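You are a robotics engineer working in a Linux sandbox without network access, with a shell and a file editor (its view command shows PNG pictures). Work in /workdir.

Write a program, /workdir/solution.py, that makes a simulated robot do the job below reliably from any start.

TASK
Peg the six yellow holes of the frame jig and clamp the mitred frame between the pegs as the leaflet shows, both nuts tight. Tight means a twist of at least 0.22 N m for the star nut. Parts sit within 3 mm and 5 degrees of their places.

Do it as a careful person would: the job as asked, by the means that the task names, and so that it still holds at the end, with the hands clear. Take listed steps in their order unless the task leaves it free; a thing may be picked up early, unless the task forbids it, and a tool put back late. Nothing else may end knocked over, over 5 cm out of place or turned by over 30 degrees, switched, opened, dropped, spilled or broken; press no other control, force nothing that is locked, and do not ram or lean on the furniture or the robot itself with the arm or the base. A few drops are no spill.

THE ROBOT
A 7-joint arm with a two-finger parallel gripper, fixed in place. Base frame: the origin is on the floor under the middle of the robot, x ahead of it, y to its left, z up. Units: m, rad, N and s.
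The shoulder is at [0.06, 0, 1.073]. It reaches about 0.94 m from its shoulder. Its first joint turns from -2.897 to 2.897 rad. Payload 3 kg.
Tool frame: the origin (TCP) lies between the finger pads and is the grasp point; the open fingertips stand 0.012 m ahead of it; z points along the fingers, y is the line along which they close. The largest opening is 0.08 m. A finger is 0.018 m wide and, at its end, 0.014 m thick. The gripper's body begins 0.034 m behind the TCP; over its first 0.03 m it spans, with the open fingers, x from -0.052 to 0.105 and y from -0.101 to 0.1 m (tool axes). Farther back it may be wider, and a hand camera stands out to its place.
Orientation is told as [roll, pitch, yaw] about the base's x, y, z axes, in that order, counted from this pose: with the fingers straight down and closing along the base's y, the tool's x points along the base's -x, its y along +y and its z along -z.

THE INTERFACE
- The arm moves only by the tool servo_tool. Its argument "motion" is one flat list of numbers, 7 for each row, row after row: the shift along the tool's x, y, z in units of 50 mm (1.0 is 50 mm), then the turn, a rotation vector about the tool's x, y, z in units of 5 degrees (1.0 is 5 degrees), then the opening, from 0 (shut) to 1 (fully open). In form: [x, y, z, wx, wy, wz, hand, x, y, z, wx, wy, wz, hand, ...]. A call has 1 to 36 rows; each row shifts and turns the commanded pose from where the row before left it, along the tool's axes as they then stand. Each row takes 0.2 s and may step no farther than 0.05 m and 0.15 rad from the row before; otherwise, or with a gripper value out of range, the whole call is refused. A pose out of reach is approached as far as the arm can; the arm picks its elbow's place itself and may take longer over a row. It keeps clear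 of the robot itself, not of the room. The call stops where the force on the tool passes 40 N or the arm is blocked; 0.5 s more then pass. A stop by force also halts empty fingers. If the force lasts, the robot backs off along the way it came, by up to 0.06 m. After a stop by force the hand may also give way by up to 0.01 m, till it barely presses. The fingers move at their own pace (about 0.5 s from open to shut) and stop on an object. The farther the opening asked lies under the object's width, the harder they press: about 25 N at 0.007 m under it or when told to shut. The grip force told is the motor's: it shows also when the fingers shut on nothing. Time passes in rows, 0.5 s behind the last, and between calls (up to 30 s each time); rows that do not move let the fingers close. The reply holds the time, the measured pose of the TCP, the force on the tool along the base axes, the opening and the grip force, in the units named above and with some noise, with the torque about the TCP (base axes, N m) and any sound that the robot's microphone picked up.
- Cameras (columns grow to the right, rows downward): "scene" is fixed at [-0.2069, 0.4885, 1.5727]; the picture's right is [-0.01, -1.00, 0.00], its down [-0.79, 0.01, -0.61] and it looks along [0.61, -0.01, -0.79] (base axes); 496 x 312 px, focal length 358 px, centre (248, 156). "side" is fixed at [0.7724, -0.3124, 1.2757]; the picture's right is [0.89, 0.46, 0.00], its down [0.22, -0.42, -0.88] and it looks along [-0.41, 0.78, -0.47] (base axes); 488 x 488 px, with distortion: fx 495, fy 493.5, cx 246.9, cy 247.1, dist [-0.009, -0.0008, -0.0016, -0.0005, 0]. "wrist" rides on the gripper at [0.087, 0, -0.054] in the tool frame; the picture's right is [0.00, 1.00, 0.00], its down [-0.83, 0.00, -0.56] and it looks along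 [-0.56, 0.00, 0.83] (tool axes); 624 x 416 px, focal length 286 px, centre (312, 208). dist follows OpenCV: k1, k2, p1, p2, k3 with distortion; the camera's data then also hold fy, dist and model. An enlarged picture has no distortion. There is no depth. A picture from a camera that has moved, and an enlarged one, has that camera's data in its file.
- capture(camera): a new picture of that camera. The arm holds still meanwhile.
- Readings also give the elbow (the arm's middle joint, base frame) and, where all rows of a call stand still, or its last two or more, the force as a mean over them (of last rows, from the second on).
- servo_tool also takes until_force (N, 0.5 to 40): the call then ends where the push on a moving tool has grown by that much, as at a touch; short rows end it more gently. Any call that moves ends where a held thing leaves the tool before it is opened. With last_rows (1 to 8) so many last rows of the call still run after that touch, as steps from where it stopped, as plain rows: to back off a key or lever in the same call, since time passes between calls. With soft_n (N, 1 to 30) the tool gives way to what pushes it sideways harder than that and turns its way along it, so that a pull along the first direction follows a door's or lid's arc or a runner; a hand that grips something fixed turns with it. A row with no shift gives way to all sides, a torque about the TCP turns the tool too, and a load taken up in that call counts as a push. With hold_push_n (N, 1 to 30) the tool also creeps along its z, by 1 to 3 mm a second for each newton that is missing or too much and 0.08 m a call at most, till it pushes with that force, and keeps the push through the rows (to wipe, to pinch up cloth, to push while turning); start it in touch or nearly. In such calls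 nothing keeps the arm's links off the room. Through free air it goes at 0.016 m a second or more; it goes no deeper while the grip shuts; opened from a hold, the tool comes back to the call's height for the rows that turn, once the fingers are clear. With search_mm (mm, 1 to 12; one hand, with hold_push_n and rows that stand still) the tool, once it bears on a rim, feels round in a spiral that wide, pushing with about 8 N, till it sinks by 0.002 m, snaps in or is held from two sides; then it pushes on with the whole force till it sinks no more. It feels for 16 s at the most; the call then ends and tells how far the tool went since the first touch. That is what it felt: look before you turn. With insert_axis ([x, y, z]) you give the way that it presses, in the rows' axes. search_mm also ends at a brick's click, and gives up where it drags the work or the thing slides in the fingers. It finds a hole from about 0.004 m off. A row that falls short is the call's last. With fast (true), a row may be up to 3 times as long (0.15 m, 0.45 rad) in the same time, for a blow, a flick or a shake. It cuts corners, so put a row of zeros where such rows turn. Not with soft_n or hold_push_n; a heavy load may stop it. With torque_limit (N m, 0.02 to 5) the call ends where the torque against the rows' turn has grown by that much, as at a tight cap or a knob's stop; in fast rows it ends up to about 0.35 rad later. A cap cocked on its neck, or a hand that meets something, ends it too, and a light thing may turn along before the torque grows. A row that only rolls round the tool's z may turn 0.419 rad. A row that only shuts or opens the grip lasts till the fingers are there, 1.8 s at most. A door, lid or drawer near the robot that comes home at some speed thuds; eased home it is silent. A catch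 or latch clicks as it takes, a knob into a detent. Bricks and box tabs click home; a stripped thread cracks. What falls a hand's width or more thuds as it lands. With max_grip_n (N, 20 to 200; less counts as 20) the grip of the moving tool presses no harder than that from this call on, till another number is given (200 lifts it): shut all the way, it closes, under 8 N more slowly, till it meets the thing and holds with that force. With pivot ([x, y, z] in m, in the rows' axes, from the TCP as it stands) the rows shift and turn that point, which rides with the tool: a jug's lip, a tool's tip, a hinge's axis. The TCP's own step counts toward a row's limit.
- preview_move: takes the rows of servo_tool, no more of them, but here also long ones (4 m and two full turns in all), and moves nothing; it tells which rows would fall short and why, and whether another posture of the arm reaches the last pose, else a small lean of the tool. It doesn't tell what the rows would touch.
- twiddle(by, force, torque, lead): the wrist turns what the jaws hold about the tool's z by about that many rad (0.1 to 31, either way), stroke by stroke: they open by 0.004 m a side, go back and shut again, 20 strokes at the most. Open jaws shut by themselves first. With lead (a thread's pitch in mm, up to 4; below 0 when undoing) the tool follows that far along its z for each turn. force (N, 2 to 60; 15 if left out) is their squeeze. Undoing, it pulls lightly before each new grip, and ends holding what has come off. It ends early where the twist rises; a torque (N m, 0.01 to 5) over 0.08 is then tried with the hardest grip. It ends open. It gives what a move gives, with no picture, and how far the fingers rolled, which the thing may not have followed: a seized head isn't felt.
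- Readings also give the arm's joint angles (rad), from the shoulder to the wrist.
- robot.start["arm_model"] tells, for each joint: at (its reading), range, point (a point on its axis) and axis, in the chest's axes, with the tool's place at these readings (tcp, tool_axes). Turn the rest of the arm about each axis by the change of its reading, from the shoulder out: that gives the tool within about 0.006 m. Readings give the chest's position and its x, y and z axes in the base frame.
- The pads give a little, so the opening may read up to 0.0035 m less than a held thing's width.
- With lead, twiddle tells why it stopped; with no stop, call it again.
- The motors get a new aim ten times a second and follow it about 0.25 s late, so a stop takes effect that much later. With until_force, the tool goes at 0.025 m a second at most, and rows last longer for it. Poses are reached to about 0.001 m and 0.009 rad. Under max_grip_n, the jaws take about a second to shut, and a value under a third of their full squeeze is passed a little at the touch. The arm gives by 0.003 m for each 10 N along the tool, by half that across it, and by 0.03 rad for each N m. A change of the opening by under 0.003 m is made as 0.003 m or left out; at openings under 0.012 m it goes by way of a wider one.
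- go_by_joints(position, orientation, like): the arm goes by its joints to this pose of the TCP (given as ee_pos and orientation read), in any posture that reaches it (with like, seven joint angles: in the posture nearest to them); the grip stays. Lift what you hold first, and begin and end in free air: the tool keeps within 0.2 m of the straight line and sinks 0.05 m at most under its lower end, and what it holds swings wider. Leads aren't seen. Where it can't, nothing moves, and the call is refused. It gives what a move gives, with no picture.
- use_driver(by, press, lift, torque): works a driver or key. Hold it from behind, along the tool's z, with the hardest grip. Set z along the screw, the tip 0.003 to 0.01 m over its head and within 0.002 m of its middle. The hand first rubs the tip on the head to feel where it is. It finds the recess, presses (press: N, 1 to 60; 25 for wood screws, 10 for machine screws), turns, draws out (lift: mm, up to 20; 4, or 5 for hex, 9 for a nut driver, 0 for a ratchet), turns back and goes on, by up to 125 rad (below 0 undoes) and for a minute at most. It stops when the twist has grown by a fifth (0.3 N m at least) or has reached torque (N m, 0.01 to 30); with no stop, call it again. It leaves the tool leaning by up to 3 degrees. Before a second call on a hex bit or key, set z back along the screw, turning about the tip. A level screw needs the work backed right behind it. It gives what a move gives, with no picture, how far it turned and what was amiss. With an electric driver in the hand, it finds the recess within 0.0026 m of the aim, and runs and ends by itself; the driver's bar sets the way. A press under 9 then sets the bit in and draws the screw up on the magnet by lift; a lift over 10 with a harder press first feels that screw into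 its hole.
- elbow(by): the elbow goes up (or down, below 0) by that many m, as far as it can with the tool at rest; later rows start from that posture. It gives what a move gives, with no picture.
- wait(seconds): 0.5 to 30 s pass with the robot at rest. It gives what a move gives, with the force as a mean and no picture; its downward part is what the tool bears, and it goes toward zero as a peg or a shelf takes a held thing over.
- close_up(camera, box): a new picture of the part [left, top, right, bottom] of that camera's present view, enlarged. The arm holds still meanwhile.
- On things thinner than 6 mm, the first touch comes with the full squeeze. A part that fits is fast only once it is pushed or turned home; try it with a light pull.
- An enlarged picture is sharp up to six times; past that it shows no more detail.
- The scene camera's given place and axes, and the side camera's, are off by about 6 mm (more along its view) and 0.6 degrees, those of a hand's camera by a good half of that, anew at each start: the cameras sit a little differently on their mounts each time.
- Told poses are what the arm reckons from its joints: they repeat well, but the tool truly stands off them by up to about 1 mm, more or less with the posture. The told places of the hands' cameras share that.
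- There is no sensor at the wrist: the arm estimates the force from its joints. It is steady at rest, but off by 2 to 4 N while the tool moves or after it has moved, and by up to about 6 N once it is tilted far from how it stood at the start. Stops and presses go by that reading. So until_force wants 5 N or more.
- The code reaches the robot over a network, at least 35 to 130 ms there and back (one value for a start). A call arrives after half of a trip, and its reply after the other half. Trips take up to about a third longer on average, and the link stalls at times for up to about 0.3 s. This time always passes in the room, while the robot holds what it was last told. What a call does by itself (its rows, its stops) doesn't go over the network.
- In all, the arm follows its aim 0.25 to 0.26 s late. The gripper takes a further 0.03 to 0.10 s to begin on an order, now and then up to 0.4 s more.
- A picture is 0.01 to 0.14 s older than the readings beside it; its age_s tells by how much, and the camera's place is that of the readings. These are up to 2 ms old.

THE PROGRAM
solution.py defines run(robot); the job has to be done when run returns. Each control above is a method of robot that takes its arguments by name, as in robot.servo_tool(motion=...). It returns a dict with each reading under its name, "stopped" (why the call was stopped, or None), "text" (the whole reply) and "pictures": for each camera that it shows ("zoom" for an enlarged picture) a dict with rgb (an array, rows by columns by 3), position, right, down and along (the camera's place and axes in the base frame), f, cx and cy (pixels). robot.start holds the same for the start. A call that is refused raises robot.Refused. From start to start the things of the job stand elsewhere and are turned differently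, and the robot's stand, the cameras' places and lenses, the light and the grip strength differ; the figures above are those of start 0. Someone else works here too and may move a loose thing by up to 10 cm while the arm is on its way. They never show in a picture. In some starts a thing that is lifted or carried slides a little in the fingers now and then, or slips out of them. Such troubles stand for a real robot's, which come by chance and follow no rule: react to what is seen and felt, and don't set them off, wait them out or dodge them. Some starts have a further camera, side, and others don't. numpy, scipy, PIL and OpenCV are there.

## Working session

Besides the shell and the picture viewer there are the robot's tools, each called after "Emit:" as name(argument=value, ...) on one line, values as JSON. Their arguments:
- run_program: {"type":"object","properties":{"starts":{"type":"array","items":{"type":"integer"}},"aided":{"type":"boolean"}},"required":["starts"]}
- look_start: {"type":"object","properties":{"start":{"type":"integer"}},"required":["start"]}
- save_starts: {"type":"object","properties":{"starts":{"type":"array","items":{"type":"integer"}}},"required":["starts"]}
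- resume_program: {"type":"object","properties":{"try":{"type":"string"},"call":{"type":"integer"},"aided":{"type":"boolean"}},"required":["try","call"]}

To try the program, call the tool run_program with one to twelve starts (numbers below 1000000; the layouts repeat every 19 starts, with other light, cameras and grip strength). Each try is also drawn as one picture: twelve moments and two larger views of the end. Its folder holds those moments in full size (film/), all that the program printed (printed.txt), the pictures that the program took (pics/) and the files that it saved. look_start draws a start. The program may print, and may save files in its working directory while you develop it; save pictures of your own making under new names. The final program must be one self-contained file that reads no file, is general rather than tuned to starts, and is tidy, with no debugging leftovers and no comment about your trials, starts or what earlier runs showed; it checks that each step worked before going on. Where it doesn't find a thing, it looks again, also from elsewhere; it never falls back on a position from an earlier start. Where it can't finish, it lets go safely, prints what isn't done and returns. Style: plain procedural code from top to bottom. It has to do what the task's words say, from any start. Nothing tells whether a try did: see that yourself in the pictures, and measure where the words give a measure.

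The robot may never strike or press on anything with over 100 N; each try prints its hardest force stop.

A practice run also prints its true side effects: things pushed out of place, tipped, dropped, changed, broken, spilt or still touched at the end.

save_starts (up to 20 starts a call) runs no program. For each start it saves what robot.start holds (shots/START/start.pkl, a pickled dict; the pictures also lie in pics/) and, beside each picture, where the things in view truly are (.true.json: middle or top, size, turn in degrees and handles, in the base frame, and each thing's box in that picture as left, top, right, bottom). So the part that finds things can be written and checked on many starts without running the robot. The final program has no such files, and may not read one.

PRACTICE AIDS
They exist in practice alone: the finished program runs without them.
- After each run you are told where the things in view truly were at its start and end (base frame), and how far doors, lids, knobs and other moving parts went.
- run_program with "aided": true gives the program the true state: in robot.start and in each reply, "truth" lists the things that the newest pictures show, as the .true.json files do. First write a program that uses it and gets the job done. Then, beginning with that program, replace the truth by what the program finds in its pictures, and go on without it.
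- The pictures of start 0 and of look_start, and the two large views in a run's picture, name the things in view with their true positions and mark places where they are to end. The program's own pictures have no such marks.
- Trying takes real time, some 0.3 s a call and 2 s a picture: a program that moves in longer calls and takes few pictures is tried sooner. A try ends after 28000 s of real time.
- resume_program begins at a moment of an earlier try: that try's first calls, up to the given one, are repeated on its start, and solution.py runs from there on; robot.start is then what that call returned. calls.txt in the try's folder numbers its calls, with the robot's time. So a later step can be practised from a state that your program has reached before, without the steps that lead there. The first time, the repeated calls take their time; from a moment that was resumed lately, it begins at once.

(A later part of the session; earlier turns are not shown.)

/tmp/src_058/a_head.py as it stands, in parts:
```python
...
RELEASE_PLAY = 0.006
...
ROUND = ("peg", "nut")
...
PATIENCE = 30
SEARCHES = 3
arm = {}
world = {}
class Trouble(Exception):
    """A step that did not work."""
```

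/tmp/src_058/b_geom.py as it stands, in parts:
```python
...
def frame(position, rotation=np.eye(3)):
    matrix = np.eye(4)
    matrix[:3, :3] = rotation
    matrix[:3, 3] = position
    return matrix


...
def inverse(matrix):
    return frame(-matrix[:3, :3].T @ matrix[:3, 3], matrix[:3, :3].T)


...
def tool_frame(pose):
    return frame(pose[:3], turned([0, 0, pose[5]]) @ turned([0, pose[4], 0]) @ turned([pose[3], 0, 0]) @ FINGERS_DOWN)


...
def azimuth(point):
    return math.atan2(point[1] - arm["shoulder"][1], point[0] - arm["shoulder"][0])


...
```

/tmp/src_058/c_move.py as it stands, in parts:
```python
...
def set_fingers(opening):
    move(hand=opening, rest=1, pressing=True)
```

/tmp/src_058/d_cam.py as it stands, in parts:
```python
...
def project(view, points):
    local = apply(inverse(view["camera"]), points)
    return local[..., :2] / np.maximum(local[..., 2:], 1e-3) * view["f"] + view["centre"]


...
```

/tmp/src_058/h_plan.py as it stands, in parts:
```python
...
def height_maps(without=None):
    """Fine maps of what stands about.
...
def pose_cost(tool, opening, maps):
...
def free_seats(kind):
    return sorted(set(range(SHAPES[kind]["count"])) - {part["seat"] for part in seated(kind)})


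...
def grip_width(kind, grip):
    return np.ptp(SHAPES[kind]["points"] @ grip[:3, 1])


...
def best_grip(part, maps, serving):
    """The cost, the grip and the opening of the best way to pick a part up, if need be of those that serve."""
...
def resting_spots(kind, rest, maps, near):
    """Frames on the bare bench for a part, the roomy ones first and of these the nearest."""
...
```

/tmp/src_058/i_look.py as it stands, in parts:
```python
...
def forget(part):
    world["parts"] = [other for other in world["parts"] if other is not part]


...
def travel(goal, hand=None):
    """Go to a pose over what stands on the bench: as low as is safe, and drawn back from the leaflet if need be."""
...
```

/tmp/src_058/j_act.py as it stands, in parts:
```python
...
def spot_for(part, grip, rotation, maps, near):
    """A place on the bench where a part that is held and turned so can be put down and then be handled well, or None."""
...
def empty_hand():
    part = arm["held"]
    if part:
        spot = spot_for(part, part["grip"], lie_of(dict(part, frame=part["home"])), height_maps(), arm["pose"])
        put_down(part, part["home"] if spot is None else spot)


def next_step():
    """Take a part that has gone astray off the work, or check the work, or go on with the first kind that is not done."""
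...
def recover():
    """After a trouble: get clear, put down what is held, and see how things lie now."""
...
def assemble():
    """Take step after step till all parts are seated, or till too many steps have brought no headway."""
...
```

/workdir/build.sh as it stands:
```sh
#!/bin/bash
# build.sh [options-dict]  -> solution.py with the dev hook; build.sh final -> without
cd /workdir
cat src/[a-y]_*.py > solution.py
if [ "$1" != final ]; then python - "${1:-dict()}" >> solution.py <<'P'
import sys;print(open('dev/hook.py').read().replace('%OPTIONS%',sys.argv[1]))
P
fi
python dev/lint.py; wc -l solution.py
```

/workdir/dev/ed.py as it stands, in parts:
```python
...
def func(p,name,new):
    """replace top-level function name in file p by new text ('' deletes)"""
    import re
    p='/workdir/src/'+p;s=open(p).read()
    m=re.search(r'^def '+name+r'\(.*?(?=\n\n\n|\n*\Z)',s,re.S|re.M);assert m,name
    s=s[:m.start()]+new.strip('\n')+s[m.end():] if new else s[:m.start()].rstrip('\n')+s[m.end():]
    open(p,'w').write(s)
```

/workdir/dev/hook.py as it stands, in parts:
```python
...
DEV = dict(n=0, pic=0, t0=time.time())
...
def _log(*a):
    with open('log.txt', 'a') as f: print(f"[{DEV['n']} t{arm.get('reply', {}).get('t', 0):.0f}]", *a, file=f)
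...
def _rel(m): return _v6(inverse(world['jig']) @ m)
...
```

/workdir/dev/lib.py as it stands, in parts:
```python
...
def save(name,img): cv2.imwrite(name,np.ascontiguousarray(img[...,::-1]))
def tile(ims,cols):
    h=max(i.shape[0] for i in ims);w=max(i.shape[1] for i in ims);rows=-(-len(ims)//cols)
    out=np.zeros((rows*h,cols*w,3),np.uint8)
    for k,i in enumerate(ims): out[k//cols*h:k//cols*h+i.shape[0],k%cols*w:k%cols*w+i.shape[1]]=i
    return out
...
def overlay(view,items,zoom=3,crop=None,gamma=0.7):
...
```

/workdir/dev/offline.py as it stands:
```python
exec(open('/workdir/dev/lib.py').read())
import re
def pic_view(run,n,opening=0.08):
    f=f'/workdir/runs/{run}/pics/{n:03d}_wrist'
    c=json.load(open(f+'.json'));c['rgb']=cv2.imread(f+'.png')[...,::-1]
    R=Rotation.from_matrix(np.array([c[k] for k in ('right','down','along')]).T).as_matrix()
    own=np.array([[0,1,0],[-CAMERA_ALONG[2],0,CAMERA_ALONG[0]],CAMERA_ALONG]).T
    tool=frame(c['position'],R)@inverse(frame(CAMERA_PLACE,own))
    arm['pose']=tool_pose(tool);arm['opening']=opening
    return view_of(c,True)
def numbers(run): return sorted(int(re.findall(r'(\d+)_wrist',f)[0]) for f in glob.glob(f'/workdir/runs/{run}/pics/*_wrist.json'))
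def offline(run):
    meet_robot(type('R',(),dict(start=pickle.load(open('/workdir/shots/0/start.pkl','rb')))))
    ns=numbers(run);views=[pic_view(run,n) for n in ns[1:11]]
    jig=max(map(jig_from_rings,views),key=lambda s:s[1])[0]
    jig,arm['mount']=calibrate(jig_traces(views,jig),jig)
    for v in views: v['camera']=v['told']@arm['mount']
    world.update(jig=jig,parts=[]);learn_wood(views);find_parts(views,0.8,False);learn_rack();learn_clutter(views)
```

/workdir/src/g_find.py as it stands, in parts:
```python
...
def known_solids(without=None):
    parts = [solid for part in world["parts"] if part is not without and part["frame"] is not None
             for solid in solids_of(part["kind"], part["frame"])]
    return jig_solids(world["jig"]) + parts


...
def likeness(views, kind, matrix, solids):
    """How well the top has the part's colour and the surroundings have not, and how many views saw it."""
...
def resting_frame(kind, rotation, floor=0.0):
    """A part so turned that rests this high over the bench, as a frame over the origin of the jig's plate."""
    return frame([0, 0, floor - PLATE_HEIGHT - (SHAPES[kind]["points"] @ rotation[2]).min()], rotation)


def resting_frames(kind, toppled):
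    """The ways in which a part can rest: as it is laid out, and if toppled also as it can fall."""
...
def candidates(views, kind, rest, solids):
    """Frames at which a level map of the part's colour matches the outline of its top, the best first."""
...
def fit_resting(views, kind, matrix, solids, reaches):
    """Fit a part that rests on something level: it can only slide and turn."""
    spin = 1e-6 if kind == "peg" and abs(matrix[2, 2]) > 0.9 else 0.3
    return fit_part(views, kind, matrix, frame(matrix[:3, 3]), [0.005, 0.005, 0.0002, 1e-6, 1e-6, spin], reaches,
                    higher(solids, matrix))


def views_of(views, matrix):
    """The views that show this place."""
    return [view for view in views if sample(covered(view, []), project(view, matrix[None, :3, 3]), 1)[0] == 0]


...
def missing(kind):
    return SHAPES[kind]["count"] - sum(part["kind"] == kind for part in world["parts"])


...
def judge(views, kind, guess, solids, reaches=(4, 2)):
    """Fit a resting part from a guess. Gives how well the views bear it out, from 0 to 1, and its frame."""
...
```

View /tmp/a.png

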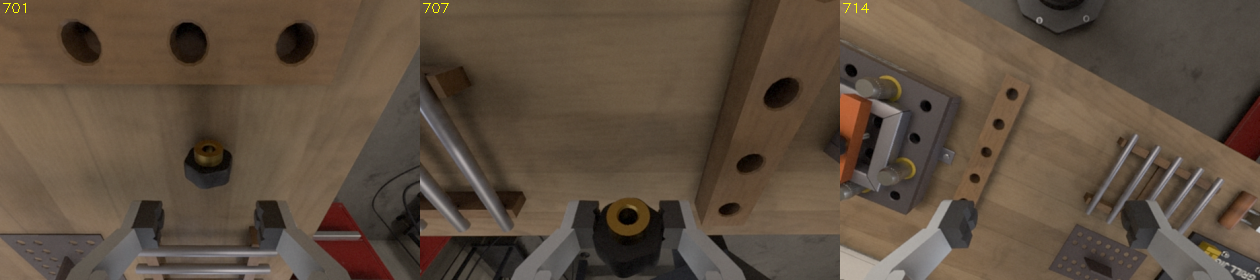

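```bash
cd /workdir && cat > /tmp/e2.py <<'EOF'
exec(open('dev/ed.py').read())
func('j_act.py','spot_for','''def spot_for(part, grip, rotation, maps, near):
    """A place on the bench where a part that is held and turned so can be put down and then be handled well, or None.

    A round part on its side is laid so that it would roll along the bench and not off it.
    """
    kind, best = part["kind"], (6, None)
    spots = (matrix for matrix in resting_spots(kind, resting_frame(kind, rotation), maps, near)
             if pose_cost(matrix @ grip, grip_width(kind, grip) + RELEASE_PLAY, maps) < 1.2)
    for matrix in itertools.islice(spots, 800 if kind in ROUND else 80):
        settled = dict(kind=kind, frame=frame(matrix[:3, 3]) if kind in ROUND and matrix[2, 2] > 0.8 else matrix)
        rolls_off = 1.5 * abs(settled["frame"][:3, 2] @ world["jig"][:3, 0]) * (kind in ROUND)
        if rolls_off < best[0]:
            best = min(best, (best_grip(settled, maps, True)[0] + rolls_off, matrix), key=lambda option: option[0])
        if best[0] < 1.3:
            break
    return best[1]
''')
func('j_act.py','assemble','''def assemble():
    """Take step after step till all parts are seated, or till too many steps or searches have brought no headway."""
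    fewest, idle, in_vain, troubled = math.inf, 0, 0, False
    while idle <= PATIENCE and in_vain < SEARCHES and any(map(free_seats, SHAPES)):
        try:
            if troubled:
                recover()
                in_vain = in_vain + 1 if missing(next(filter(free_seats, SHAPES))) else 0
            troubled = False
            next_step()
        except (Trouble, arm["robot"].Refused) as trouble:
            print(f"Trying again: {trouble}.")
            troubled = True
        left, idle = sum(len(free_seats(kind)) for kind in SHAPES), idle + 1
        if left < fewest:
            fewest, idle, in_vain = left, 0, 0
''')
EOF
python /tmp/e2.py; cat dev/do_slips.py; cat > dev/do_nuts.py <<'EOF'
import random
_rng = random.Random(int(abs(arm['mount'][0, 3]) * 1e7))
_kind = DEV.get('kind', 'nut')
SHAPES = {_kind: SHAPES[_kind], **SHAPES}
def put_in(part):
    DEV['left'] = DEV.get('left', DEV['drops']) - 1
    _log('UPRIGHT', DEV['left'])
    maps = height_maps()
    if DEV['left'] < 0:
        empty_hand(); raise SystemExit
    spots = resting_spots(_kind, resting_frame(_kind, np.eye(3)), maps, world['jig'][:3, 3])[:400]
    for _ in range(200):
        s = _rng.choice(spots); rel = inverse(world['jig']) @ s
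        pose = np.r_[s[:2, 3], s[2, 3] + _rng.uniform(0.035, 0.075), 0, _rng.uniform(0.2, 0.9), azimuth(s[:3, 3]) + _rng.uniform(-1.2, 1.2)]
        if rel[1, 3] > -0.08 and pose_cost(tool_frame(pose), 0.06, maps) < 0.5: break
    travel(pose); set_fingers(0.06); arm['held'] = None; forget(part)
    _log('DROPPED', _rel(tool_frame(pose)))
    raise Trouble('dropped')
next_step()
EOF
./build.sh "dict(do=open('/workdir/dev/do_nuts.py').read(),drops=6,patience=40)"
```

```text
_rng=np.random.default_rng(int(arm['robot'].start['pictures']['scene']['rgb'].sum())+DEV.get('seed',0))
_todo=list(_rng.choice(DEV.get('slots',['peg3','peg1','long tube2','long tube1','short tube2','short tube1','bridge2','bridge1','nut2','nut1']),DEV.get('slips',3),replace=False))
_log('SLIPS',[str(s) for s in _todo])
_put_in,_go=put_in,go
def _dropping(*goals,**o):
    globals()['go']=_go
    path=[arm['aim'],*goals];rows=[r for a,b in zip(path,path[1:]) for r in rows_between(a,b,0.045)]
    length=np.cumsum([np.linalg.norm(r[:2]) for r in rows]);k=int(np.searchsorted(length,_rng.uniform(0.0,0.95)*length[-1]))
    for r in rows[k:k+2]: r[6]=0.7
    for first in range(0,len(rows),36): note(arm['robot'].servo_tool(motion=[float(v) for r in rows[first:first+36] for v in r]))
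    arm['aim']=np.array(goals[-1]);set_fingers(0);_log('DROPPED',k,len(rows));check_hold()
def put_in(p):
    slot=f"{p['kind']}{len(free_seats(p['kind']))}"
    if slot in _todo: _todo.remove(slot);globals()['go']=_dropping
    _put_in(p)
2243 solution.py
```

```bash
cd /workdir && sed -i '$d' dev/do_nuts.py && ./build.sh "dict(do=open('/workdir/dev/do_nuts.py').read(),drops=6,patience=60)"
```

```text
2243 solution.py
```

Emit:
run_program(starts=[85,86,87,88,89,90], aided=true)

```text
start 85: the program ran to its end; ended at 954 s after 542 calls; force stops 0; side effects: none; picture: runs/059_start85/film.png
truly, at the start (base frame, m): locating peg middle [0.455, 0.235, 0.772], turned -90.0 degrees; locating peg middle [0.503, 0.235, 0.772], turned -90.0 degrees; locating peg middle [0.551, 0.235, 0.772], turned -90.0 degrees; locating peg middle [0.599, 0.235, 0.772], turned -90.0 degrees; locating peg middle [0.647, 0.235, 0.772], turned -90.0 degrees; locating peg middle [0.695, 0.235, 0.772], turned -90.0 degrees; long mitred tube middle [0.715, 0.295, 0.75], turned -168.0 degrees; long mitred tube middle [0.647, 0.368, 0.75], turned 2.0 degrees; short mitred tube middle [0.487, 0.306, 0.75], turned -13.0 degrees; short mitred tube middle [0.456, 0.106, 0.75], turned -115.0 degrees; clamp bridge middle [0.433, -0.055, 0.748], turned -20.0 degrees; clamp bridge middle [0.546, -0.183, 0.748], turned -168.0 degrees; star nut middle [0.689, -0.116, 0.751], turned 112.0 degrees; star nut middle [0.66, -0.191, 0.751], turned -111.0 degrees; grill rod middle [0.5, 0.425, 0.76], turned 0.0 degrees; grill rod middle [0.5, 0.465, 0.76], turned 0.0 degrees
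truly, at the end (base frame, m): locating peg middle [0.455, 0.235, 0.772], turned -90.0 degrees; locating peg middle [0.503, 0.235, 0.772], turned -90.0 degrees; locating peg middle [0.551, 0.235, 0.772], turned -90.0 degrees; locating peg middle [0.599, 0.235, 0.772], turned -90.0 degrees; locating peg middle [0.745, 0.165, 0.766], turned -91.0 degrees; locating peg middle [0.695, 0.235, 0.772], turned -90.0 degrees; long mitred tube middle [0.715, 0.295, 0.75], turned -168.0 degrees; long mitred tube middle [0.647, 0.368, 0.75], turned 2.0 degrees; short mitred tube middle [0.487, 0.306, 0.75], turned -13.0 degrees; short mitred tube middle [0.456, 0.106, 0.75], turned -115.0 degrees; clamp bridge middle [0.433, -0.055, 0.748], turned -20.0 degrees; clamp bridge middle [0.543, -0.184, 0.748], turned -166.0 degrees; star nut middle [0.751, -0.055, 0.751], turned 34.0 degrees; star nut middle [0.446, -0.184, 0.751], turned -119.0 degrees; pointed upright middle [0.522, -0.31, 0.752], turned -90.0 degrees; pointed upright middle [0.522, -0.37, 0.752], turned -90.0 degrees
truly, parts that move: left fixture clamp lever turns from 0 (shut) to 98 (open) degrees: 98 at the start, 98 to 98 on the way, 98 at the end; left fixture clamp plunger slides from -1 (shut) to 14 (open) mm: 12.1 at the start, 12.1 to 12.1 on the way, 12.1 at the end
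Trying again: dropped.
Trying again: dropped.
Trying again: dropped.
Trying again: dropped.
Trying again: dropped.
Trying again: dropped.

start 86: the program ran to its end; ended at 753 s after 453 calls; force stops 0; side effects: none; picture: runs/059_start86/film.png
truly, at the start (base frame, m): locating peg middle [0.156, 0.559, 0.772], turned -45.0 degrees; locating peg middle [0.19, 0.593, 0.772], turned -45.0 degrees; locating peg middle [0.223, 0.626, 0.772], turned -45.0 degrees; locating peg middle [0.257, 0.66, 0.772], turned -45.0 degrees; locating peg middle [0.291, 0.694, 0.772], turned -45.0 degrees; locating peg middle [0.325, 0.728, 0.772], turned -45.0 degrees; long mitred tube middle [0.328, 0.825, 0.75], turned 49.0 degrees; long mitred tube middle [0.201, 0.805, 0.75], turned 54.0 degrees; short mitred tube middle [0.147, 0.641, 0.75], turned 51.0 degrees; short mitred tube middle [0.068, 0.664, 0.75], turned 29.0 degrees; clamp bridge middle [0.517, 0.302, 0.748], turned 20.0 degrees; clamp bridge middle [0.582, 0.494, 0.748], turned -140.0 degrees; star nut middle [0.562, 0.429, 0.751], turned -82.0 degrees; star nut middle [0.571, 0.348, 0.751], turned -40.0 degrees; grill rod middle [0.053, 0.725, 0.76], turned 45.0 degrees; grill rod middle [0.025, 0.753, 0.76], turned 45.0 degrees
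truly, at the end (base frame, m): locating peg middle [0.156, 0.559, 0.772], turned -45.0 degrees; locating peg middle [0.19, 0.593, 0.772], turned -45.0 degrees; locating peg middle [0.223, 0.626, 0.772], turned -45.0 degrees; locating peg middle [0.257, 0.66, 0.772], turned -45.0 degrees; locating peg middle [0.291, 0.694, 0.772], turned -45.0 degrees; locating peg middle [0.325, 0.728, 0.772], turned -45.0 degrees; long mitred tube middle [0.328, 0.825, 0.75], turned 49.0 degrees; long mitred tube middle [0.201, 0.805, 0.75], turned 54.0 degrees; short mitred tube middle [0.147, 0.641, 0.75], turned 51.0 degrees; short mitred tube middle [0.068, 0.664, 0.75], turned 29.0 degrees; clamp bridge middle [0.517, 0.302, 0.748], turned 20.0 degrees; clamp bridge middle [0.582, 0.494, 0.748], turned -140.0 degrees; star nut middle [0.41, 0.291, 0.751], turned -75.0 degrees; star nut middle [0.608, 0.324, 0.754], turned 154.0 degrees; pointed upright middle [0.589, 0.221, 0.752], turned -45.0 degrees; pointed upright middle [0.631, 0.179, 0.752], turned -45.0 degrees
truly, parts that move: left fixture clamp lever turns from 0 (shut) to 98 (open) degrees: 98 at the start, 98 to 98 on the way, 98 at the end; left fixture clamp plunger slides from -1 (shut) to 14 (open) mm: 12.1 at the start, 12.1 to 12.1 on the way, 12.1 at the end; welding arm turns from 0 (shut) to 50 (open) degrees: 0 at the start, 0 to 0 on the way, 0 at the end
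Trying again: dropped.
Trying again: dropped.
Trying again: dropped.
Trying again: dropped.
Trying again: dropped.
Trying again: the nut slipped out of the fingers.
Trying again: the nut slipped out of the fingers.
Trying again: dropped.

start 87: the program ran to its end; ended at 5058 s after 2494 calls; force stops 22, the hardest at 55 N; side effects: none; picture: runs/059_start87/film.png
truly, at the start (base frame, m): locating peg middle [0.226, 0.488, 0.772], turned -45.0 degrees; locating peg middle [0.26, 0.522, 0.772], turned -45.0 degrees; locating peg middle [0.294, 0.556, 0.772], turned -45.0 degrees; locating peg middle [0.328, 0.59, 0.772], turned -45.0 degrees; locating peg middle [0.362, 0.624, 0.772], turned -45.0 degrees; locating peg middle [0.396, 0.658, 0.772], turned -45.0 degrees; long mitred tube middle [0.552, 0.577, 0.75], turned -52.0 degrees; long mitred tube middle [0.345, 0.749, 0.75], turned 69.0 degrees; short mitred tube middle [0.269, 0.384, 0.75], turned 152.0 degrees; short mitred tube middle [0.144, 0.56, 0.75], turned 178.0 degrees; clamp bridge middle [0.744, 0.363, 0.748], turned -179.0 degrees; clamp bridge middle [0.418, 0.295, 0.748], turned -128.0 degrees; star nut middle [0.672, 0.454, 0.751], turned -37.0 degrees; star nut middle [0.606, 0.345, 0.751], turned -29.0 degrees; grill rod middle [0.124, 0.654, 0.76], turned 45.0 degrees
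truly, at the end (base frame, m): locating peg middle [0.226, 0.488, 0.772], turned -45.0 degrees; locating peg middle [0.26, 0.522, 0.772], turned -45.0 degrees; locating peg middle [0.294, 0.556, 0.772], turned -45.0 degrees; locating peg middle [0.328, 0.59, 0.772], turned -45.0 degrees; locating peg middle [0.362, 0.624, 0.772], turned -45.0 degrees; locating peg middle [0.396, 0.658, 0.772], turned -45.0 degrees; long mitred tube middle [0.552, 0.577, 0.75], turned -52.0 degrees; long mitred tube middle [0.345, 0.749, 0.75], turned 69.0 degrees; short mitred tube middle [0.269, 0.384, 0.75], turned 152.0 degrees; short mitred tube middle [0.144, 0.56, 0.75], turned 178.0 degrees; clamp bridge middle [0.744, 0.363, 0.748], turned -179.0 degrees; clamp bridge middle [0.418, 0.295, 0.748], turned -128.0 degrees; star nut middle [0.16, 0.466, 0.757], turned -90.0 degrees; star nut middle [0.887, 0.223, 0.757], turned -19.0 degrees; leaflet middle [0.657, 0.751, 0.873], turned -42.0 degrees
truly, parts that move: left fixture clamp lever turns from 0 (shut) to 98 (open) degrees: 98 at the start, 98 to 98 on the way, 98 at the end; left fixture clamp plunger slides from -1 (shut) to 14 (open) mm: 12.1 at the start, 12.1 to 12.1 on the way, 12.1 at the end; welding arm turns from 0 (shut) to 50 (open) degrees: 0 at the start, 0 to 0.1 on the way, 0.1 at the end
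Trying again: dropped.
Trying again: the nut is not where it was.
Trying again: the nut is not where it was.
Trying again: dropped.
Trying again: dropped.
Trying again: dropped.
Trying again: the arm did not get through.
Trying again: the arm did not get through.
Trying again: the arm did not get through.
Trying again: the arm did not get through.
Trying again: the arm did not get through.
Trying again: the arm did not get through.
Trying again: the arm did not get through.
Trying again: the arm did not get through.
Trying again: the arm did not get through.
Trying again: the arm did not get through.
Trying again: the arm did not get through.
Trying again: the arm did not get through.
Trying again: the arm did not get through.
Trying again: the arm did not get through.
Trying again: the arm did not get through.
Trying again: the arm did not get through.
Trying again: dropped.
Trying again: the fingers came down on something at the nut.
Trying again: the arm did not get through.
Trying again: the fingers came down on something at the nut.
Trying again: the arm did not get through.
Trying again: the fingers came down on something at the nut.
Trying again: the arm did not get through.
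Trying again: the arm did not get through.
Trying again: the fingers came down on something at the nut.
Trying again: the fingers came down on something at the nut.
Trying again: the arm did not get through.
Trying again: the arm did not get through.
Not done: 0 of 2 nuts are seen in place; 0 of 6 pegs are seen in place; 0 of 2 long tubes are seen in place; 0 of 2 short tubes are seen in place; 0 of 2 bridges are seen in place.

start 88: the program ran to its end; ended at 674 s after 407 calls; force stops 0; side effects: none; picture: runs/059_start88/film.png
truly, at the start (base frame, m): locating peg middle [0.191, 0.523, 0.772], turned -45.0 degrees; locating peg middle [0.225, 0.557, 0.772], turned -45.0 degrees; locating peg middle [0.259, 0.591, 0.772], turned -45.0 degrees; locating peg middle [0.293, 0.625, 0.772], turned -45.0 degrees; locating peg middle [0.327, 0.659, 0.772], turned -45.0 degrees; locating peg middle [0.361, 0.693, 0.772], turned -45.0 degrees; long mitred tube middle [0.273, 0.775, 0.75], turned -103.0 degrees; long mitred tube middle [0.428, 0.704, 0.75], turned -52.0 degrees; short mitred tube middle [0.136, 0.616, 0.75], turned 46.0 degrees; short mitred tube middle [0.095, 0.645, 0.75], turned 43.0 degrees; clamp bridge middle [0.563, 0.287, 0.748], turned 37.0 degrees; clamp bridge middle [0.349, 0.297, 0.748], turned -154.0 degrees; star nut middle [0.625, 0.445, 0.751], turned -50.0 degrees; star nut middle [0.629, 0.348, 0.751], turned 152.0 degrees
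truly, at the end (base frame, m): locating peg middle [0.191, 0.523, 0.772], turned -45.0 degrees; locating peg middle [0.225, 0.557, 0.772], turned -45.0 degrees; locating peg middle [0.259, 0.591, 0.772], turned -45.0 degrees; locating peg middle [0.293, 0.625, 0.772], turned -45.0 degrees; locating peg middle [0.327, 0.659, 0.772], turned -45.0 degrees; locating peg middle [0.361, 0.693, 0.772], turned -45.0 degrees; long mitred tube middle [0.273, 0.775, 0.75], turned -103.0 degrees; long mitred tube middle [0.428, 0.704, 0.75], turned -52.0 degrees; short mitred tube middle [0.136, 0.616, 0.75], turned 46.0 degrees; short mitred tube middle [0.095, 0.645, 0.75], turned 43.0 degrees; clamp bridge middle [0.563, 0.286, 0.748], turned 37.0 degrees; clamp bridge middle [0.349, 0.297, 0.748], turned -154.0 degrees; star nut middle [0.585, 0.312, 0.751], turned 92.0 degrees; star nut middle [0.639, 0.449, 0.751], turned 164.0 degrees; leaflet middle [0.709, 0.691, 0.873], turned -41.0 degrees; pointed upright middle [0.624, 0.186, 0.752], turned -45.0 degrees
truly, parts that move: left fixture clamp lever turns from 0 (shut) to 98 (open) degrees: 98 at the start, 98 to 98 on the way, 98 at the end; left fixture clamp plunger slides from -1 (shut) to 14 (open) mm: 12.1 at the start, 12.1 to 12.1 on the way, 12.1 at the end
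Trying again: dropped.
Trying again: dropped.
Trying again: dropped.
Trying again: dropped.
Trying again: dropped.
Trying again: dropped.

start 89: the program ran to its end; ended at 1067 s after 577 calls; force stops 0; side effects: layup nut0 on the floor; picture: runs/059_start89/film.png
truly, at the start (base frame, m): locating peg middle [0.191, 0.453, 0.772], turned -45.0 degrees; locating peg middle [0.225, 0.486, 0.772], turned -45.0 degrees; locating peg middle [0.259, 0.52, 0.772], turned -45.0 degrees; locating peg middle [0.293, 0.554, 0.772], turned -45.0 degrees; locating peg middle [0.327, 0.588, 0.772], turned -45.0 degrees; locating peg middle [0.361, 0.622, 0.772], turned -45.0 degrees; long mitred tube middle [0.344, 0.697, 0.75], turned 42.0 degrees; long mitred tube middle [0.294, 0.748, 0.75], turned 42.0 degrees; short mitred tube middle [0.185, 0.577, 0.75], turned 64.0 degrees; short mitred tube middle [0.095, 0.572, 0.75], turned 42.0 degrees; clamp bridge middle [0.561, 0.205, 0.748], turned -147.0 degrees; clamp bridge middle [0.676, 0.386, 0.748], turned -152.0 degrees; star nut middle [0.598, 0.305, 0.751], turned -72.0 degrees; star nut middle [0.643, 0.231, 0.751], turned -39.0 degrees; grill rod middle [0.088, 0.619, 0.76], turned 45.0 degrees; grill rod middle [0.06, 0.647, 0.76], turned 45.0 degrees
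truly, at the end (base frame, m): locating peg middle [0.191, 0.453, 0.772], turned -45.0 degrees; locating peg middle [0.225, 0.486, 0.772], turned -45.0 degrees; locating peg middle [0.259, 0.52, 0.772], turned -45.0 degrees; locating peg middle [0.293, 0.554, 0.772], turned -45.0 degrees; locating peg middle [0.327, 0.588, 0.772], turned -45.0 degrees; locating peg middle [0.361, 0.622, 0.772], turned -45.0 degrees; long mitred tube middle [0.344, 0.697, 0.75], turned 42.0 degrees; long mitred tube middle [0.294, 0.748, 0.75], turned 42.0 degrees; short mitred tube middle [0.185, 0.577, 0.75], turned 64.0 degrees; short mitred tube middle [0.095, 0.572, 0.75], turned 42.0 degrees; clamp bridge middle [0.561, 0.205, 0.748], turned -147.0 degrees; clamp bridge middle [0.676, 0.386, 0.748], turned -152.0 degrees; star nut middle [0.309, -0.081, 0.011], turned -89.0 degrees; star nut middle [0.552, 0.537, 0.751], turned -14.0 degrees; leaflet middle [0.606, 0.744, 0.873], turned -44.0 degrees; pointed upright middle [0.624, 0.115, 0.752], turned -45.0 degrees
truly, parts that move: left fixture clamp lever turns from 0 (shut) to 98 (open) degrees: 98 at the start, 98 to 98 on the way, 98 at the end; left fixture clamp plunger slides from -1 (shut) to 14 (open) mm: 12.1 at the start, 12.1 to 12.1 on the way, 12.1 at the end
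Trying again: dropped.
Trying again: dropped.
Trying again: dropped.
Trying again: dropped.
Trying again: dropped.
Trying again: the nut is not where it was.
Trying again: dropped.

start 90: the program ran to its end; ended at 826 s after 489 calls; force stops 0; side effects: none; picture: runs/059_start90/film.png
truly, at the start (base frame, m): locating peg middle [0.405, 0.085, 0.772], turned -90.0 degrees; locating peg middle [0.453, 0.085, 0.772], turned -90.0 degrees; locating peg middle [0.501, 0.085, 0.772], turned -90.0 degrees; locating peg middle [0.549, 0.085, 0.772], turned -90.0 degrees; locating peg middle [0.597, 0.085, 0.772], turned -90.0 degrees; locating peg middle [0.645, 0.085, 0.772], turned -90.0 degrees; long mitred tube middle [0.635, 0.133, 0.75], turned 0.0 degrees; long mitred tube middle [0.597, 0.184, 0.75], turned -4.0 degrees; short mitred tube middle [0.403, -0.003, 0.75], turned -126.0 degrees; short mitred tube middle [0.445, 0.178, 0.75], turned -88.0 degrees; clamp bridge middle [0.455, -0.338, 0.748], turned -10.0 degrees; clamp bridge middle [0.685, -0.288, 0.748], turned 18.0 degrees; star nut middle [0.513, -0.302, 0.751], turned -81.0 degrees; star nut middle [0.603, -0.35, 0.751], turned -112.0 degrees
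truly, at the end (base frame, m): locating peg middle [0.405, 0.085, 0.772], turned -90.0 degrees; locating peg middle [0.453, 0.085, 0.772], turned -90.0 degrees; locating peg middle [0.501, 0.085, 0.772], turned -90.0 degrees; locating peg middle [0.549, 0.085, 0.772], turned -90.0 degrees; locating peg middle [0.597, 0.085, 0.772], turned -90.0 degrees; locating peg middle [0.645, 0.085, 0.772], turned -90.0 degrees; long mitred tube middle [0.635, 0.133, 0.75], turned 0.0 degrees; long mitred tube middle [0.597, 0.184, 0.75], turned -4.0 degrees; short mitred tube middle [0.403, -0.003, 0.75], turned -126.0 degrees; short mitred tube middle [0.445, 0.178, 0.75], turned -88.0 degrees; clamp bridge middle [0.455, -0.338, 0.748], turned -10.0 degrees; clamp bridge middle [0.685, -0.288, 0.748], turned 18.0 degrees; star nut middle [0.513, -0.302, 0.751], turned -81.0 degrees; star nut middle [0.57, -0.359, 0.751], turned -180.0 degrees; pointed upright middle [0.473, -0.46, 0.752], turned -90.0 degrees; pointed upright middle [0.473, -0.52, 0.752], turned -90.0 degrees
truly, parts that move: left fixture clamp lever turns from 0 (shut) to 98 (open) degrees: 98 at the start, 98 to 98 on the way, 98 at the end; left fixture clamp plunger slides from -1 (shut) to 14 (open) mm: 12.1 at the start, 12.1 to 12.1 on the way, 12.1 at the end
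Trying again: dropped.
Trying again: dropped.
Trying again: dropped.
Trying again: dropped.
Trying again: dropped.
Trying again: dropped.
```

```bash
cd /workdir; grep -E "DROPPED|FOUND|FALLEN|PICK|PUT|TROUBLE|SPOT" runs/059_start87/log.txt | cut -c1-135 | sed -n '17,52p'; echo; grep -n -m1 -B3 "did not get" runs/059_start87/log.txt | cut -c1-330
```

```text
[243 t478] FALLEN peg 5 0.4 (280.8 114.6 -25.4 -105.3 47.7 93.5) -0.12 true [-346.9  326.7   18.3] tilt 0 5s
[254 t508] FALLEN peg 5 0.38 (279.6 113.4 -25.2 37.9 81.1 -39.9) 0.05 true [-345.2  326.8   18.1] tilt 0 5s
[294 t570] SPOT (200 -175 -25.2 -14 43.1 51.3) 0.6s
[294 t570] PICK nut (280.4 -37.9 -26.4 39.3 28.3 -85.8) grip (0 0 5 -63.9 5 159.2) 0.04839290850882978
[301 t585] PUT nut (200 -175 -25.2 -14 43.1 51.3)
[344 t664] FALLEN nut 5 0.99 (200.5 -174.7 -26.3 -14.8 44.5 50.6) 0.7 true [-0.6  0.4  1.2] tilt 45 4s
[344 t664] FALLEN peg 5 0.47 (205.4 -176.5 -22.2 18.2 -5.4 -144.1) 0.97 true [-257.7  309.2   15.1] tilt 0 4s
[355 t705] FALLEN peg 5 0.32 (238.5 159.6 -22.2 -95.3 31.3 114.6) 0.18 true [-348.8  265.    15.1] tilt 0 5s
[365 t734] FALLEN peg 5 0.41 (107.9 -139.5 -25.4 125.4 3.9 -125.5) 0.0 true [-215.   214.1   18.3] tilt 0 5s
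[375 t764] FALLEN peg 5 0.4 (107.7 -135.6 -24.7 120.4 9.7 -124.1) 0.03 true [-217.6  211.2   17.6] tilt 0 5s
[419 t828] SPOT (200 -150 -29 0 0 9) 0.1s
[419 t828] PICK nut (200.7 -174.8 -26.5 -14.5 44.3 51.5) grip (0 0 5 0.1 0.9 -9) 0.04839601996901084
[426 t844] PUT nut (200 -150 -29 0 0 9)
[438 t860] FOUND nut (199 -149.8 -28.9 0 0 5.6) 1.0 true [-0.1  0.8  0.8] tilt 0
[468 t915] FALLEN peg 5 0.35 (107.5 -140.1 -21.9 -13.7 106 8) -0.29 true [-214.3  214.3   14.8] tilt 0 5s
[478 t948] FALLEN peg 5 0.32 (238.5 159.5 -22.6 -95 30.9 115.1) 0.19 true [-348.8  265.    15.5] tilt 0 4s
[488 t977] FALLEN peg 5 0.41 (107.9 -139.5 -25.7 126 3.8 -125) -0.01 true [-215.   214.    18.6] tilt 0 4s
[498 t1006] FALLEN peg 5 0.4 (106.9 -136.3 -27.6 -2.2 95.7 2.2) -0.1 true [-216.6  211.1   20.5] tilt 0 5s
[538 t1068] PICK nut (199.1 -149.6 -29 0 0 7.2) grip (0 0 5 0 0 180) 0.047009856485934975
[546 t1083] TROUBLE the nut is not where it was
[552 t1091] FOUND nut (288.8 -161.4 -28.9 0 0 5.9) 1.0 true [-0.3  0.5  0.8] tilt 0
[582 t1146] FALLEN peg 5 0.27 (310.8 -157.9 -8.8 0.8 71.9 -0.6) 0.31 true [-345.5  370.6    1.7] tilt 0 5s
[592 t1179] FALLEN peg 5 0.3 (236.2 157.6 -23.6 31.7 84.2 -32.5) 0.03 true [-345.8  264.7   16.5] tilt 0 6s
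[603 t1211] FALLEN peg 5 0.4 (107.9 -139.4 -25 124.7 4 -126.2) 0.01 true [-215.   214.1   17.9] tilt 0 6s
[613 t1243] FALLEN peg 5 0.4 (107.1 -136 -26.9 -2.2 97.3 2.2) -0.13 true [-216.8  211.    19.8] tilt 0 6s
[653 t1309] PICK nut (174.9 27.2 -28.9 0 0 46.7) grip (0 0 5 0 0 120) 0.047009856485934975
[661 t1324] DROPPED (200 -50 31.7 99.8 -120.7 24.8)
[661 t1324] TROUBLE dropped
[669 t1334] FOUND nut (161.3 -50.9 -29.1 166 69.6 0) -1.0 true [-0.4  1.2  1. ] tilt 180
[689 t1366] FOUND short tube (-91.1 -183 -30.4 0 0 -163.3) 1.0 true [-0.5  0.1  1.3] tilt 0
[699 t1393] FALLEN peg 5 0.22 (310.9 -158.5 -7.5 1.1 73.5 -0.9) 0.28 true [-345.1  371.     0.4] tilt 0 4s
[710 t1424] FALLEN peg 5 0.32 (238.6 159.6 -22.3 -98.6 33.5 111.1) 0.12 true [-348.9  265.    15.2] tilt 0 4s
[721 t1454] FALLEN peg 5 0.4 (106.9 -135.8 -25.2 -1.7 99 1.7) -0.16 true [-216.9  210.8   18.1] tilt 0 4s
[731 t1482] FALLEN peg 5 0.38 (280.1 113.2 -24.4 -100.1 35.3 108.7) 0.08 true [-345.4  327.2   17.3] tilt 0 4s
[772 t1545] SPOT (-225 -200 -21.2 82.4 107.4 104.2) 1.1s
[772 t1545] PICK nut (161.3 -50.3 -29.9 166.1 69.3 0) grip (0 0 -6.5 -123.7 -71.4 -59.8) 0.04700985648817109

1082-[1460 t2959] PICK nut (460.8 140.7 -24.8 60.7 67.9 -33.6) grip (-3.3 -4.1 0 74 -60.5 -61.5) 0.03827328157960502
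1083-[1461 t2959]     servo 15  [0.8864, 0.2262, 0.8526] [-0.037, 0.564, 2.817] F [-5.5, -1.5, 0.7] T [0.26, -0.3, 0.28] o 0.0379 J [0.33, 1.12, -0.07, 1.03, -0.46, 0.56, -2.18] {'stopped': 'stopped in row 15: the force on the tool passed its limit at 53 N (the readings are from after the stop); the commanded pose is now the mea
1084-[1462 t2966]     servo 2  [0.8864, 0.2261, 0.8529] [-0.032, 0.566, 2.819] F [-5.6, -1.0, 1.7] T [0.33, -0.31, 0.28] o 0.0379 J [0.33, 1.12, -0.07, 1.03, -0.46, 0.56, -2.17]  
1085:[1462 t2967] TROUBLE the arm did not get through
```

```bash
cd /workdir && grep -h SURVEY runs/059_start*/log.txt | cut -c1-170; grep -E "DROPPED|FOUND|FALLEN nut|PICK|PUT|TROUBLE" runs/059_start87/log.txt | cut -c1-125 | awk -F'[[ ]' '$2>770 && $2<1500'; echo; grep -E "FOUND peg|FALLEN peg|PICK peg|REVIEW.*peg" runs/059_start85/log.txt | cut -c1-150 | head -8;  grep -E "REVIEW|CONFIRM peg" runs/059_start87/log.txt | cut -c1-150 | head -4
```

```text
[40 t53] SURVEY (595.7 38.8 779.9 0 0 -90.1) mount (2.7 1.2 -3.8 0.1 0.1 0.1) missing [] 7.7s
[20 t24] SURVEY (392 519.2 779.8 0 0 -45.1) mount (1.4 1.4 3.5 0.1 0.1 0.4) missing [] 5.6s
[60 t83] SURVEY (463.3 448.9 779.1 0 0 -45) mount (-2 -1.6 -4.4 0.2 0.4 -0.1) missing ['peg'] 8.6s
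[20 t24] SURVEY (427.8 483.9 781.6 0 0 -45.1) mount (1 -0.2 -4.7 -0.1 0.1 0.1) missing [] 5.7s
[20 t28] SURVEY (427.6 413.2 779.7 0 0 -45) mount (2.6 -1.4 2.6 -0.2 -0.3 -0.1) missing [] 5.7s
[20 t24] SURVEY (545.1 -108.6 780.2 0 0 -90) mount (1.9 -3.6 -2.9 -0.4 -0.3 0) missing [] 5.9s
[772 t1545] PICK nut (161.3 -50.3 -29.9 166.1 69.3 0) grip (0 0 -6.5 -123.7 -71.4 -59.8) 0.04700985648817109
[786 t1576] PUT nut (-225 -200 -21.2 82.4 107.4 104.2)
[799 t1598] FOUND peg (-194.6 -139.9 -8.1 0 0 0) 1.0 true [-0.8  0.5  1. ] tilt 0
[799 t1598] FOUND peg (-194.5 -92 -8 0 0 0) 1.0 true [-0.7  0.6  0.9] tilt 0
[832 t1656] FALLEN nut 5 0.97 (-225.2 -207.6 -24.4 -29.7 88.3 41.7) -0.01 true [-0.3 -0.3  2.3] tilt 90 4s
[832 t1656] PICK nut (-225.2 -207.6 -24.4 -29.7 88.3 41.7) grip (0 0 5 -123.5 8.8 122.6) 0.04830146383922104
[839 t1677] PUT nut (150 -175 -23.1 -65.5 75.6 75.1)
[852 t1701] FOUND nut (171.3 -174.6 -24.5 1.7 -126.5 -126.5) 0.0 true [-1.  -0.3  2.4] tilt 90
[852 t1701] PICK nut (171.3 -174.6 -24.5 1.7 -126.5 -126.5) grip (0 2.3 5 -34.5 -34.5 -85.1) 0.05
[858 t1712] PUT nut (200 -150 -26.2 19.1 -7.9 -44.5)
[871 t1735] FOUND nut (208.2 -142.4 -29 0 0 -7.7) 1.0 true [-0.8  1.   0.9] tilt 0
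[976 t1946] PICK nut (208 -142.4 -29.1 0 0 -7.3) grip (0 0 5 0 0 180) 0.047009856485934975
[984 t1962] DROPPED (175 50 23.6 42 -151.1 8.9)
[984 t1962] TROUBLE dropped
[1022 t2028] FOUND nut (145.5 30.9 -24.5 80.6 -47.5 -47.5) -0.0 true [-0.1  0.2  2.4] tilt 90
[1094 t2186] PICK nut (145.2 31 -24.3 81.5 -45.3 -45.3) grip (0.7 9 2 -52.4 -90.7 -90.7) 0.05169486372867091
[1107 t2213] PUT nut (275 25 -24.5 41.8 -100.8 -100.8)
[1141 t2264] FOUND bridge (76.8 -141.3 -32.9 0 0 6.7) 1.0 true [0.3 0.3 1.8] tilt 0
[1151 t2296] FALLEN nut 5 1.09 (292.8 41.3 -23.8 -98.5 60.7 112.9) 0.0 true [-0.6 -0.   1.7] tilt 90 5s
[1221 t2463] PICK nut (292.8 41.6 -23.7 -98.3 58.9 113) grip (-1.3 0.4 5 -6.6 -43 -16.6) 0.04919182558764991
[1228 t2477] PUT nut (275 25 -26.3 2.9 19.1 17.3)
[1242 t2500] FOUND nut (264 24.2 -29 0 0 22.4) 1.0 true [-0.1  0.8  0.9] tilt 0
[1264 t2534] FOUND bridge (76.7 -141.3 -32.7 0 0 6.7) 1.0 true [0.3 0.3 1.6] tilt 0
[1345 t2705] PICK nut (263.8 24.5 -29.1 0 0 22.3) grip (0 0 5 0 0 180) 0.047009856485934975
[1353 t2723] DROPPED (175 -75 26.3 38.1 -140.2 12.2)
[1353 t2723] TROUBLE dropped
[1392 t2792] FALLEN nut 5 0.39 (291.1 -162 -22.7 31.5 -0.9 -174.8) 0.94 true [-1.6  2.6 -5.4] tilt 0 5s
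[1400 t2825] FALLEN nut 3 0.78 (459.9 139.8 -22.8 52.7 76.6 -44.3) 0.0 true [-0.3  0.5  0.7] tilt 90 3s
[1460 t2959] PICK nut (460.8 140.7 -24.8 60.7 67.9 -33.6) grip (-3.3 -4.1 0 74 -60.5 -61.5) 0.03827328157960502
[1462 t2967] TROUBLE the arm did not get through

[74 t106] REVIEW missing ['peg', 'short tube'] 6.1s
[94 t139] REVIEW missing ['peg'] 6.5s
[104 t167] FALLEN peg 5 0.67 (-194.9 3.9 4.6 0 -179.8 0.7) -1.0  5s
[104 t167] FOUND peg (-195.1 3.9 -7.7 0 0 0) 1.0 
[185 t315] REVIEW missing ['peg'] 3.3s
[206 t346] REVIEW missing ['peg'] 3.8s
[216 t371] FALLEN peg 5 0.24 (-47.8 -77.7 6.9 -1 -3.7 0) 1.0 true [-15.1 148.3 -14.8] tilt 0 5s
[226 t401] FALLEN peg 5 0.69 (-195.2 51.6 -5.3 0 -0.1 0) 1.0 true [-0.6  1.1 -2.6] tilt 0 5s
[40 t55] REVIEW missing ['peg'] 1.2s
[60 t83] REVIEW missing ['peg'] 1.3s
[77 t108] REVIEW missing ['nut', 'peg', 'bridge'] 5.3s
[98 t140] REVIEW missing ['peg'] 6.2s
```

```bash
cd /workdir && for s in 85 86 88 89 90; do echo "== $s"; grep -E "DROPPED|FOUND nut|FALLEN nut|PUT nut|TROUBLE" runs/059_start$s/log.txt | grep -v "TROUBLE dropped" | awk '{if($3=="DROPPED") printf "\nD"; else if($3=="PUT") printf " put"; else if($3=="TROUBLE") printf " [%s %s %s]",$6,$7,$8; else if($3=="FOUND") printf " F(%s/%s)",$11,$NF; else printf " A%s(%s/%s)",$6,$13,$(NF-1)}' | tr '\n' '|'; echo; done
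```

```text
== 85
|D F(-1.0/180) put F(-1.0/-1.0) put F(-0.0/90) put F(-0.0/90) put F(1.0/0)|D F(1.0/0)|D F(-1.0/180) put F(-0.0/90) put F(-0.0/90) put F(1.0/0)|D F(1.0/45)|D F(1.0/0)|D F(-1.0/180) put F(-0.0/90) put F(0.0/90) put F(1.0/0) put
== 86
|D F(1.0/0)|D A0.67(0.0/90) A0.16(0.05/0) A0.79(0.05/90) put F(0.0/90) put F(1.0/0)|D F(1.0/45)|D F(1.0/0)|D A0.98(0.01/90) put [slipped out of] F(0.0/90) F(1.0/45) put [slipped out of] F(-0.0/90) F(1.0/45) put F(0.0/90) put F(1.0/0)|D F(-0.0/90) put F(0.0/90) put F(0.0/90) put F(1.0/0) put
== 88
|D F(-1.0/180) put F(0.0/90) put F(1.0/0)|D F(1.0/0)|D F(1.0/0)|D F(-1.0/180) put F(-1.0/180) put F(-0.0/90) put F(0.0/90) put F(1.0/0)|D F(1.0/45)|D F(-1.0/180) put F(-1.0/180) put A0.76(-0.01/90) put F(1.0/0) put
== 89
|D F(-1.0/180) put F(-1.0/180) put F(-0.0/90) put F(1.0/0)|D F(0.0/90) put F(-0.0/90) put F(1.0/0)|D F(-0.0/90) put F(1.0/0)|D F(-1.0/180) put F(-1.0/180) put F(-0.0/90) put F(1.0/0)|D F(0.0/90) put F(0.0/90) [is not where] A0.2(0.83/0) A-0.14(-1.0/0) A-0.14(0.71/0) A0.15(0.21/0)|D F(1.0/0) A0.21(-0.83/0) A-0.15(0.62/0) A0.2(-0.74/0) A-0.17(0.65/0) put
== 90
|D F(1.0/45)|D F(-1.0/180) put F(-0.0/90) put F(1.0/0)|D F(-1.0/180) put F(-0.0/90) put F(1.0/0)|D F(-1.0/180) put F(-1.0/180) put F(-0.0/90) put F(1.0/0)|D F(1.0/45)|D F(-1.0/180) put F(-1.0/-1.0) put A1.0(-0.01/90) put F(0.0/90) put F(1.0/0) put
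```

```bash
cd /workdir && sed -n 41,60p dev/lib.py | cut -c1-220; cat > /tmp/t23.py <<'EOF'
exec(open('/workdir/dev/offline.py').read())
rows=[]
for run in ('059_start87','059_start85'):
    offline(run);J=world['jig'];world['parts']=[];[world.pop(k) for k in ('bench','clutter','leaflets')]
    views=[pic_view(run,n) for n in numbers(run)[1:11]]
    C=candidates(views,'peg',resting_frames('peg',False)[0],known_solids())
    print(run,'cands',[(inverse(J)@c)[:2,3].round(3).tolist() for c in C[:8]])
    for y in (-.14,-.092,-.044,.004,.052,.1):
        g=J@frame([-0.195,y,-0.008]);near=views_of(views,g);m,M=judge(near,'peg',g,known_solids())
        print(y,len(near),round(m,2),np.round(likeness(near,'peg',M,known_solids()),2),round(fit_resting(near,'peg',g,known_solids(),(4,2))[1],2),[round(likeness([v],'peg',M,known_solids())[0],2) for v in near])
    g=J@frame([-0.195,-0.02,-0.008])
    rows+=[cv2.resize(overlay(v,[],1,(*project(v,g[:3,3]),140),0.8),(252,252)) for v in views_of(views,g)[:5]]
save('/tmp/a.png',tile(rows,5))
EOF
python /tmp/t23.py
```

```text
    m=height_maps();im=np.dstack([(m['narrow'][::2,::2]+0.04)*2500,(m['top'][::2,::2]+0.04)*2500,world['bench']*90.]);return np.clip(im,0,255).astype(np.uint8)[::-1]
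def records(run,name='views'):
    out=[]
    with open((glob.glob(f'/workdir/runs/{run}/{name}.pkl')+glob.glob(f'/workdir/runs/{run}*/{name}.pkl'))[0],'rb') as f:
        while True:
            try: out.append(pickle.load(f))
            except EOFError: return out
def enter(r):
    arm.clear();world.clear();arm.update(upper_arm=.3266,forearm=.39277,kink=.21167);arm.update(r['arm']);world.update({'knocks':[],'doubts':[],'second_survey':[]});world.update(r['world'])
    if 'view' in r:
        v=dict(r['view']);v['rgb']=cv2.imdecode(v['rgb'],1);return v
def v6(m): return np.r_[m[:3,3]*1000,np.degrees(Rotation.from_matrix(m[:3,:3]).as_rotvec())].round(1)
def truth_rel(r,J,word=''):
    return [(t['name'][:5],*(apply(inverse(J),t['centre'])*1000).round(1).tolist(),round(t['yaw']-math.degrees(heading(J))),t['tilt']) for t in r['truth'] or [] if word in t['name'] and t['name'] in KIND]
def held_frame(v): return v['tool']@inverse(arm['held']['grip'])
def run_survey(run):
    RR=records(run);views=[enter(r) for r in RR[:8]];enter(records(run,'states')[0]);world.pop('rack',None);world.pop('clutter',None)
    for v in views: v['camera']=v['told']@arm['mount']
    world['parts']=[];return views
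def rel(m): return v6(inverse(world['jig'])@m)
059_start87 cands [[-0.196, 0.098], [-0.196, 0.05], [-0.066, 0.126], [0.384, 0.39], [0.146, 0.244], [-0.222, 0.28], [0.114, 0.016], [-0.014, 0.12]]
-0.14 4 0.66 [0.49 3.42] 0.84 [0.63, 0.44, 0.42, -0.22]
-0.092 5 0.75 [0.67 4.54] 0.83 [0.67, 0.32, 0.67, 0.85, -0.28]
-0.044 7 0.85 [0.82 6.47] 0.88 [0.84, 0.82, 0.3, 0.47, 0.98, 1.0, -0.01]
0.004 7 0.88 [0.87 6.44] 0.89 [0.98, 0.79, 0.48, 0.8, 0.99, 1.0, 0.26]
0.052 7 0.9 [0.95 6.44] 0.86 [1.0, 0.93, 0.96, 0.97, 0.92, 1.0, 0.31]
0.1 7 0.88 [0.94 5.2 ] 0.82 [1.0, 1.0, 0.97, 0.0, 0.72, 1.0, 0.68]
059_start85 cands [[-0.196, -0.14], [-0.196, -0.092], [-0.196, -0.044], [-0.196, 0.052], [-0.196, 0.098], [-0.196, 0.004], [0.002, 0.196], [0.446, 0.388]]
-0.14 3 0.94 [1. 3.] 0.88 [1.0, 1.0, 1.0]
-0.092 5 0.91 [0.96 4.18] 0.85 [0.96, 1.0, 1.0, 1.0, 0.03]
-0.044 5 0.89 [0.96 4.5 ] 0.82 [0.93, 1.0, 1.0, 1.0, 0.05]
0.004 7 0.92 [0.98 6.46] 0.87 [0.99, 0.99, 1.0, 0.99, 0.99, 1.0, 0.27]
0.052 7 0.87 [0.9 6.3] 0.84 [0.54, 0.48, 1.0, 0.99, 0.99, 1.0, 0.16]
0.1 7 0.89 [0.93 4.99] 0.84 [0.99, 0.9, 0.98, 0.0, 0.75, 1.0, 0.43]
```

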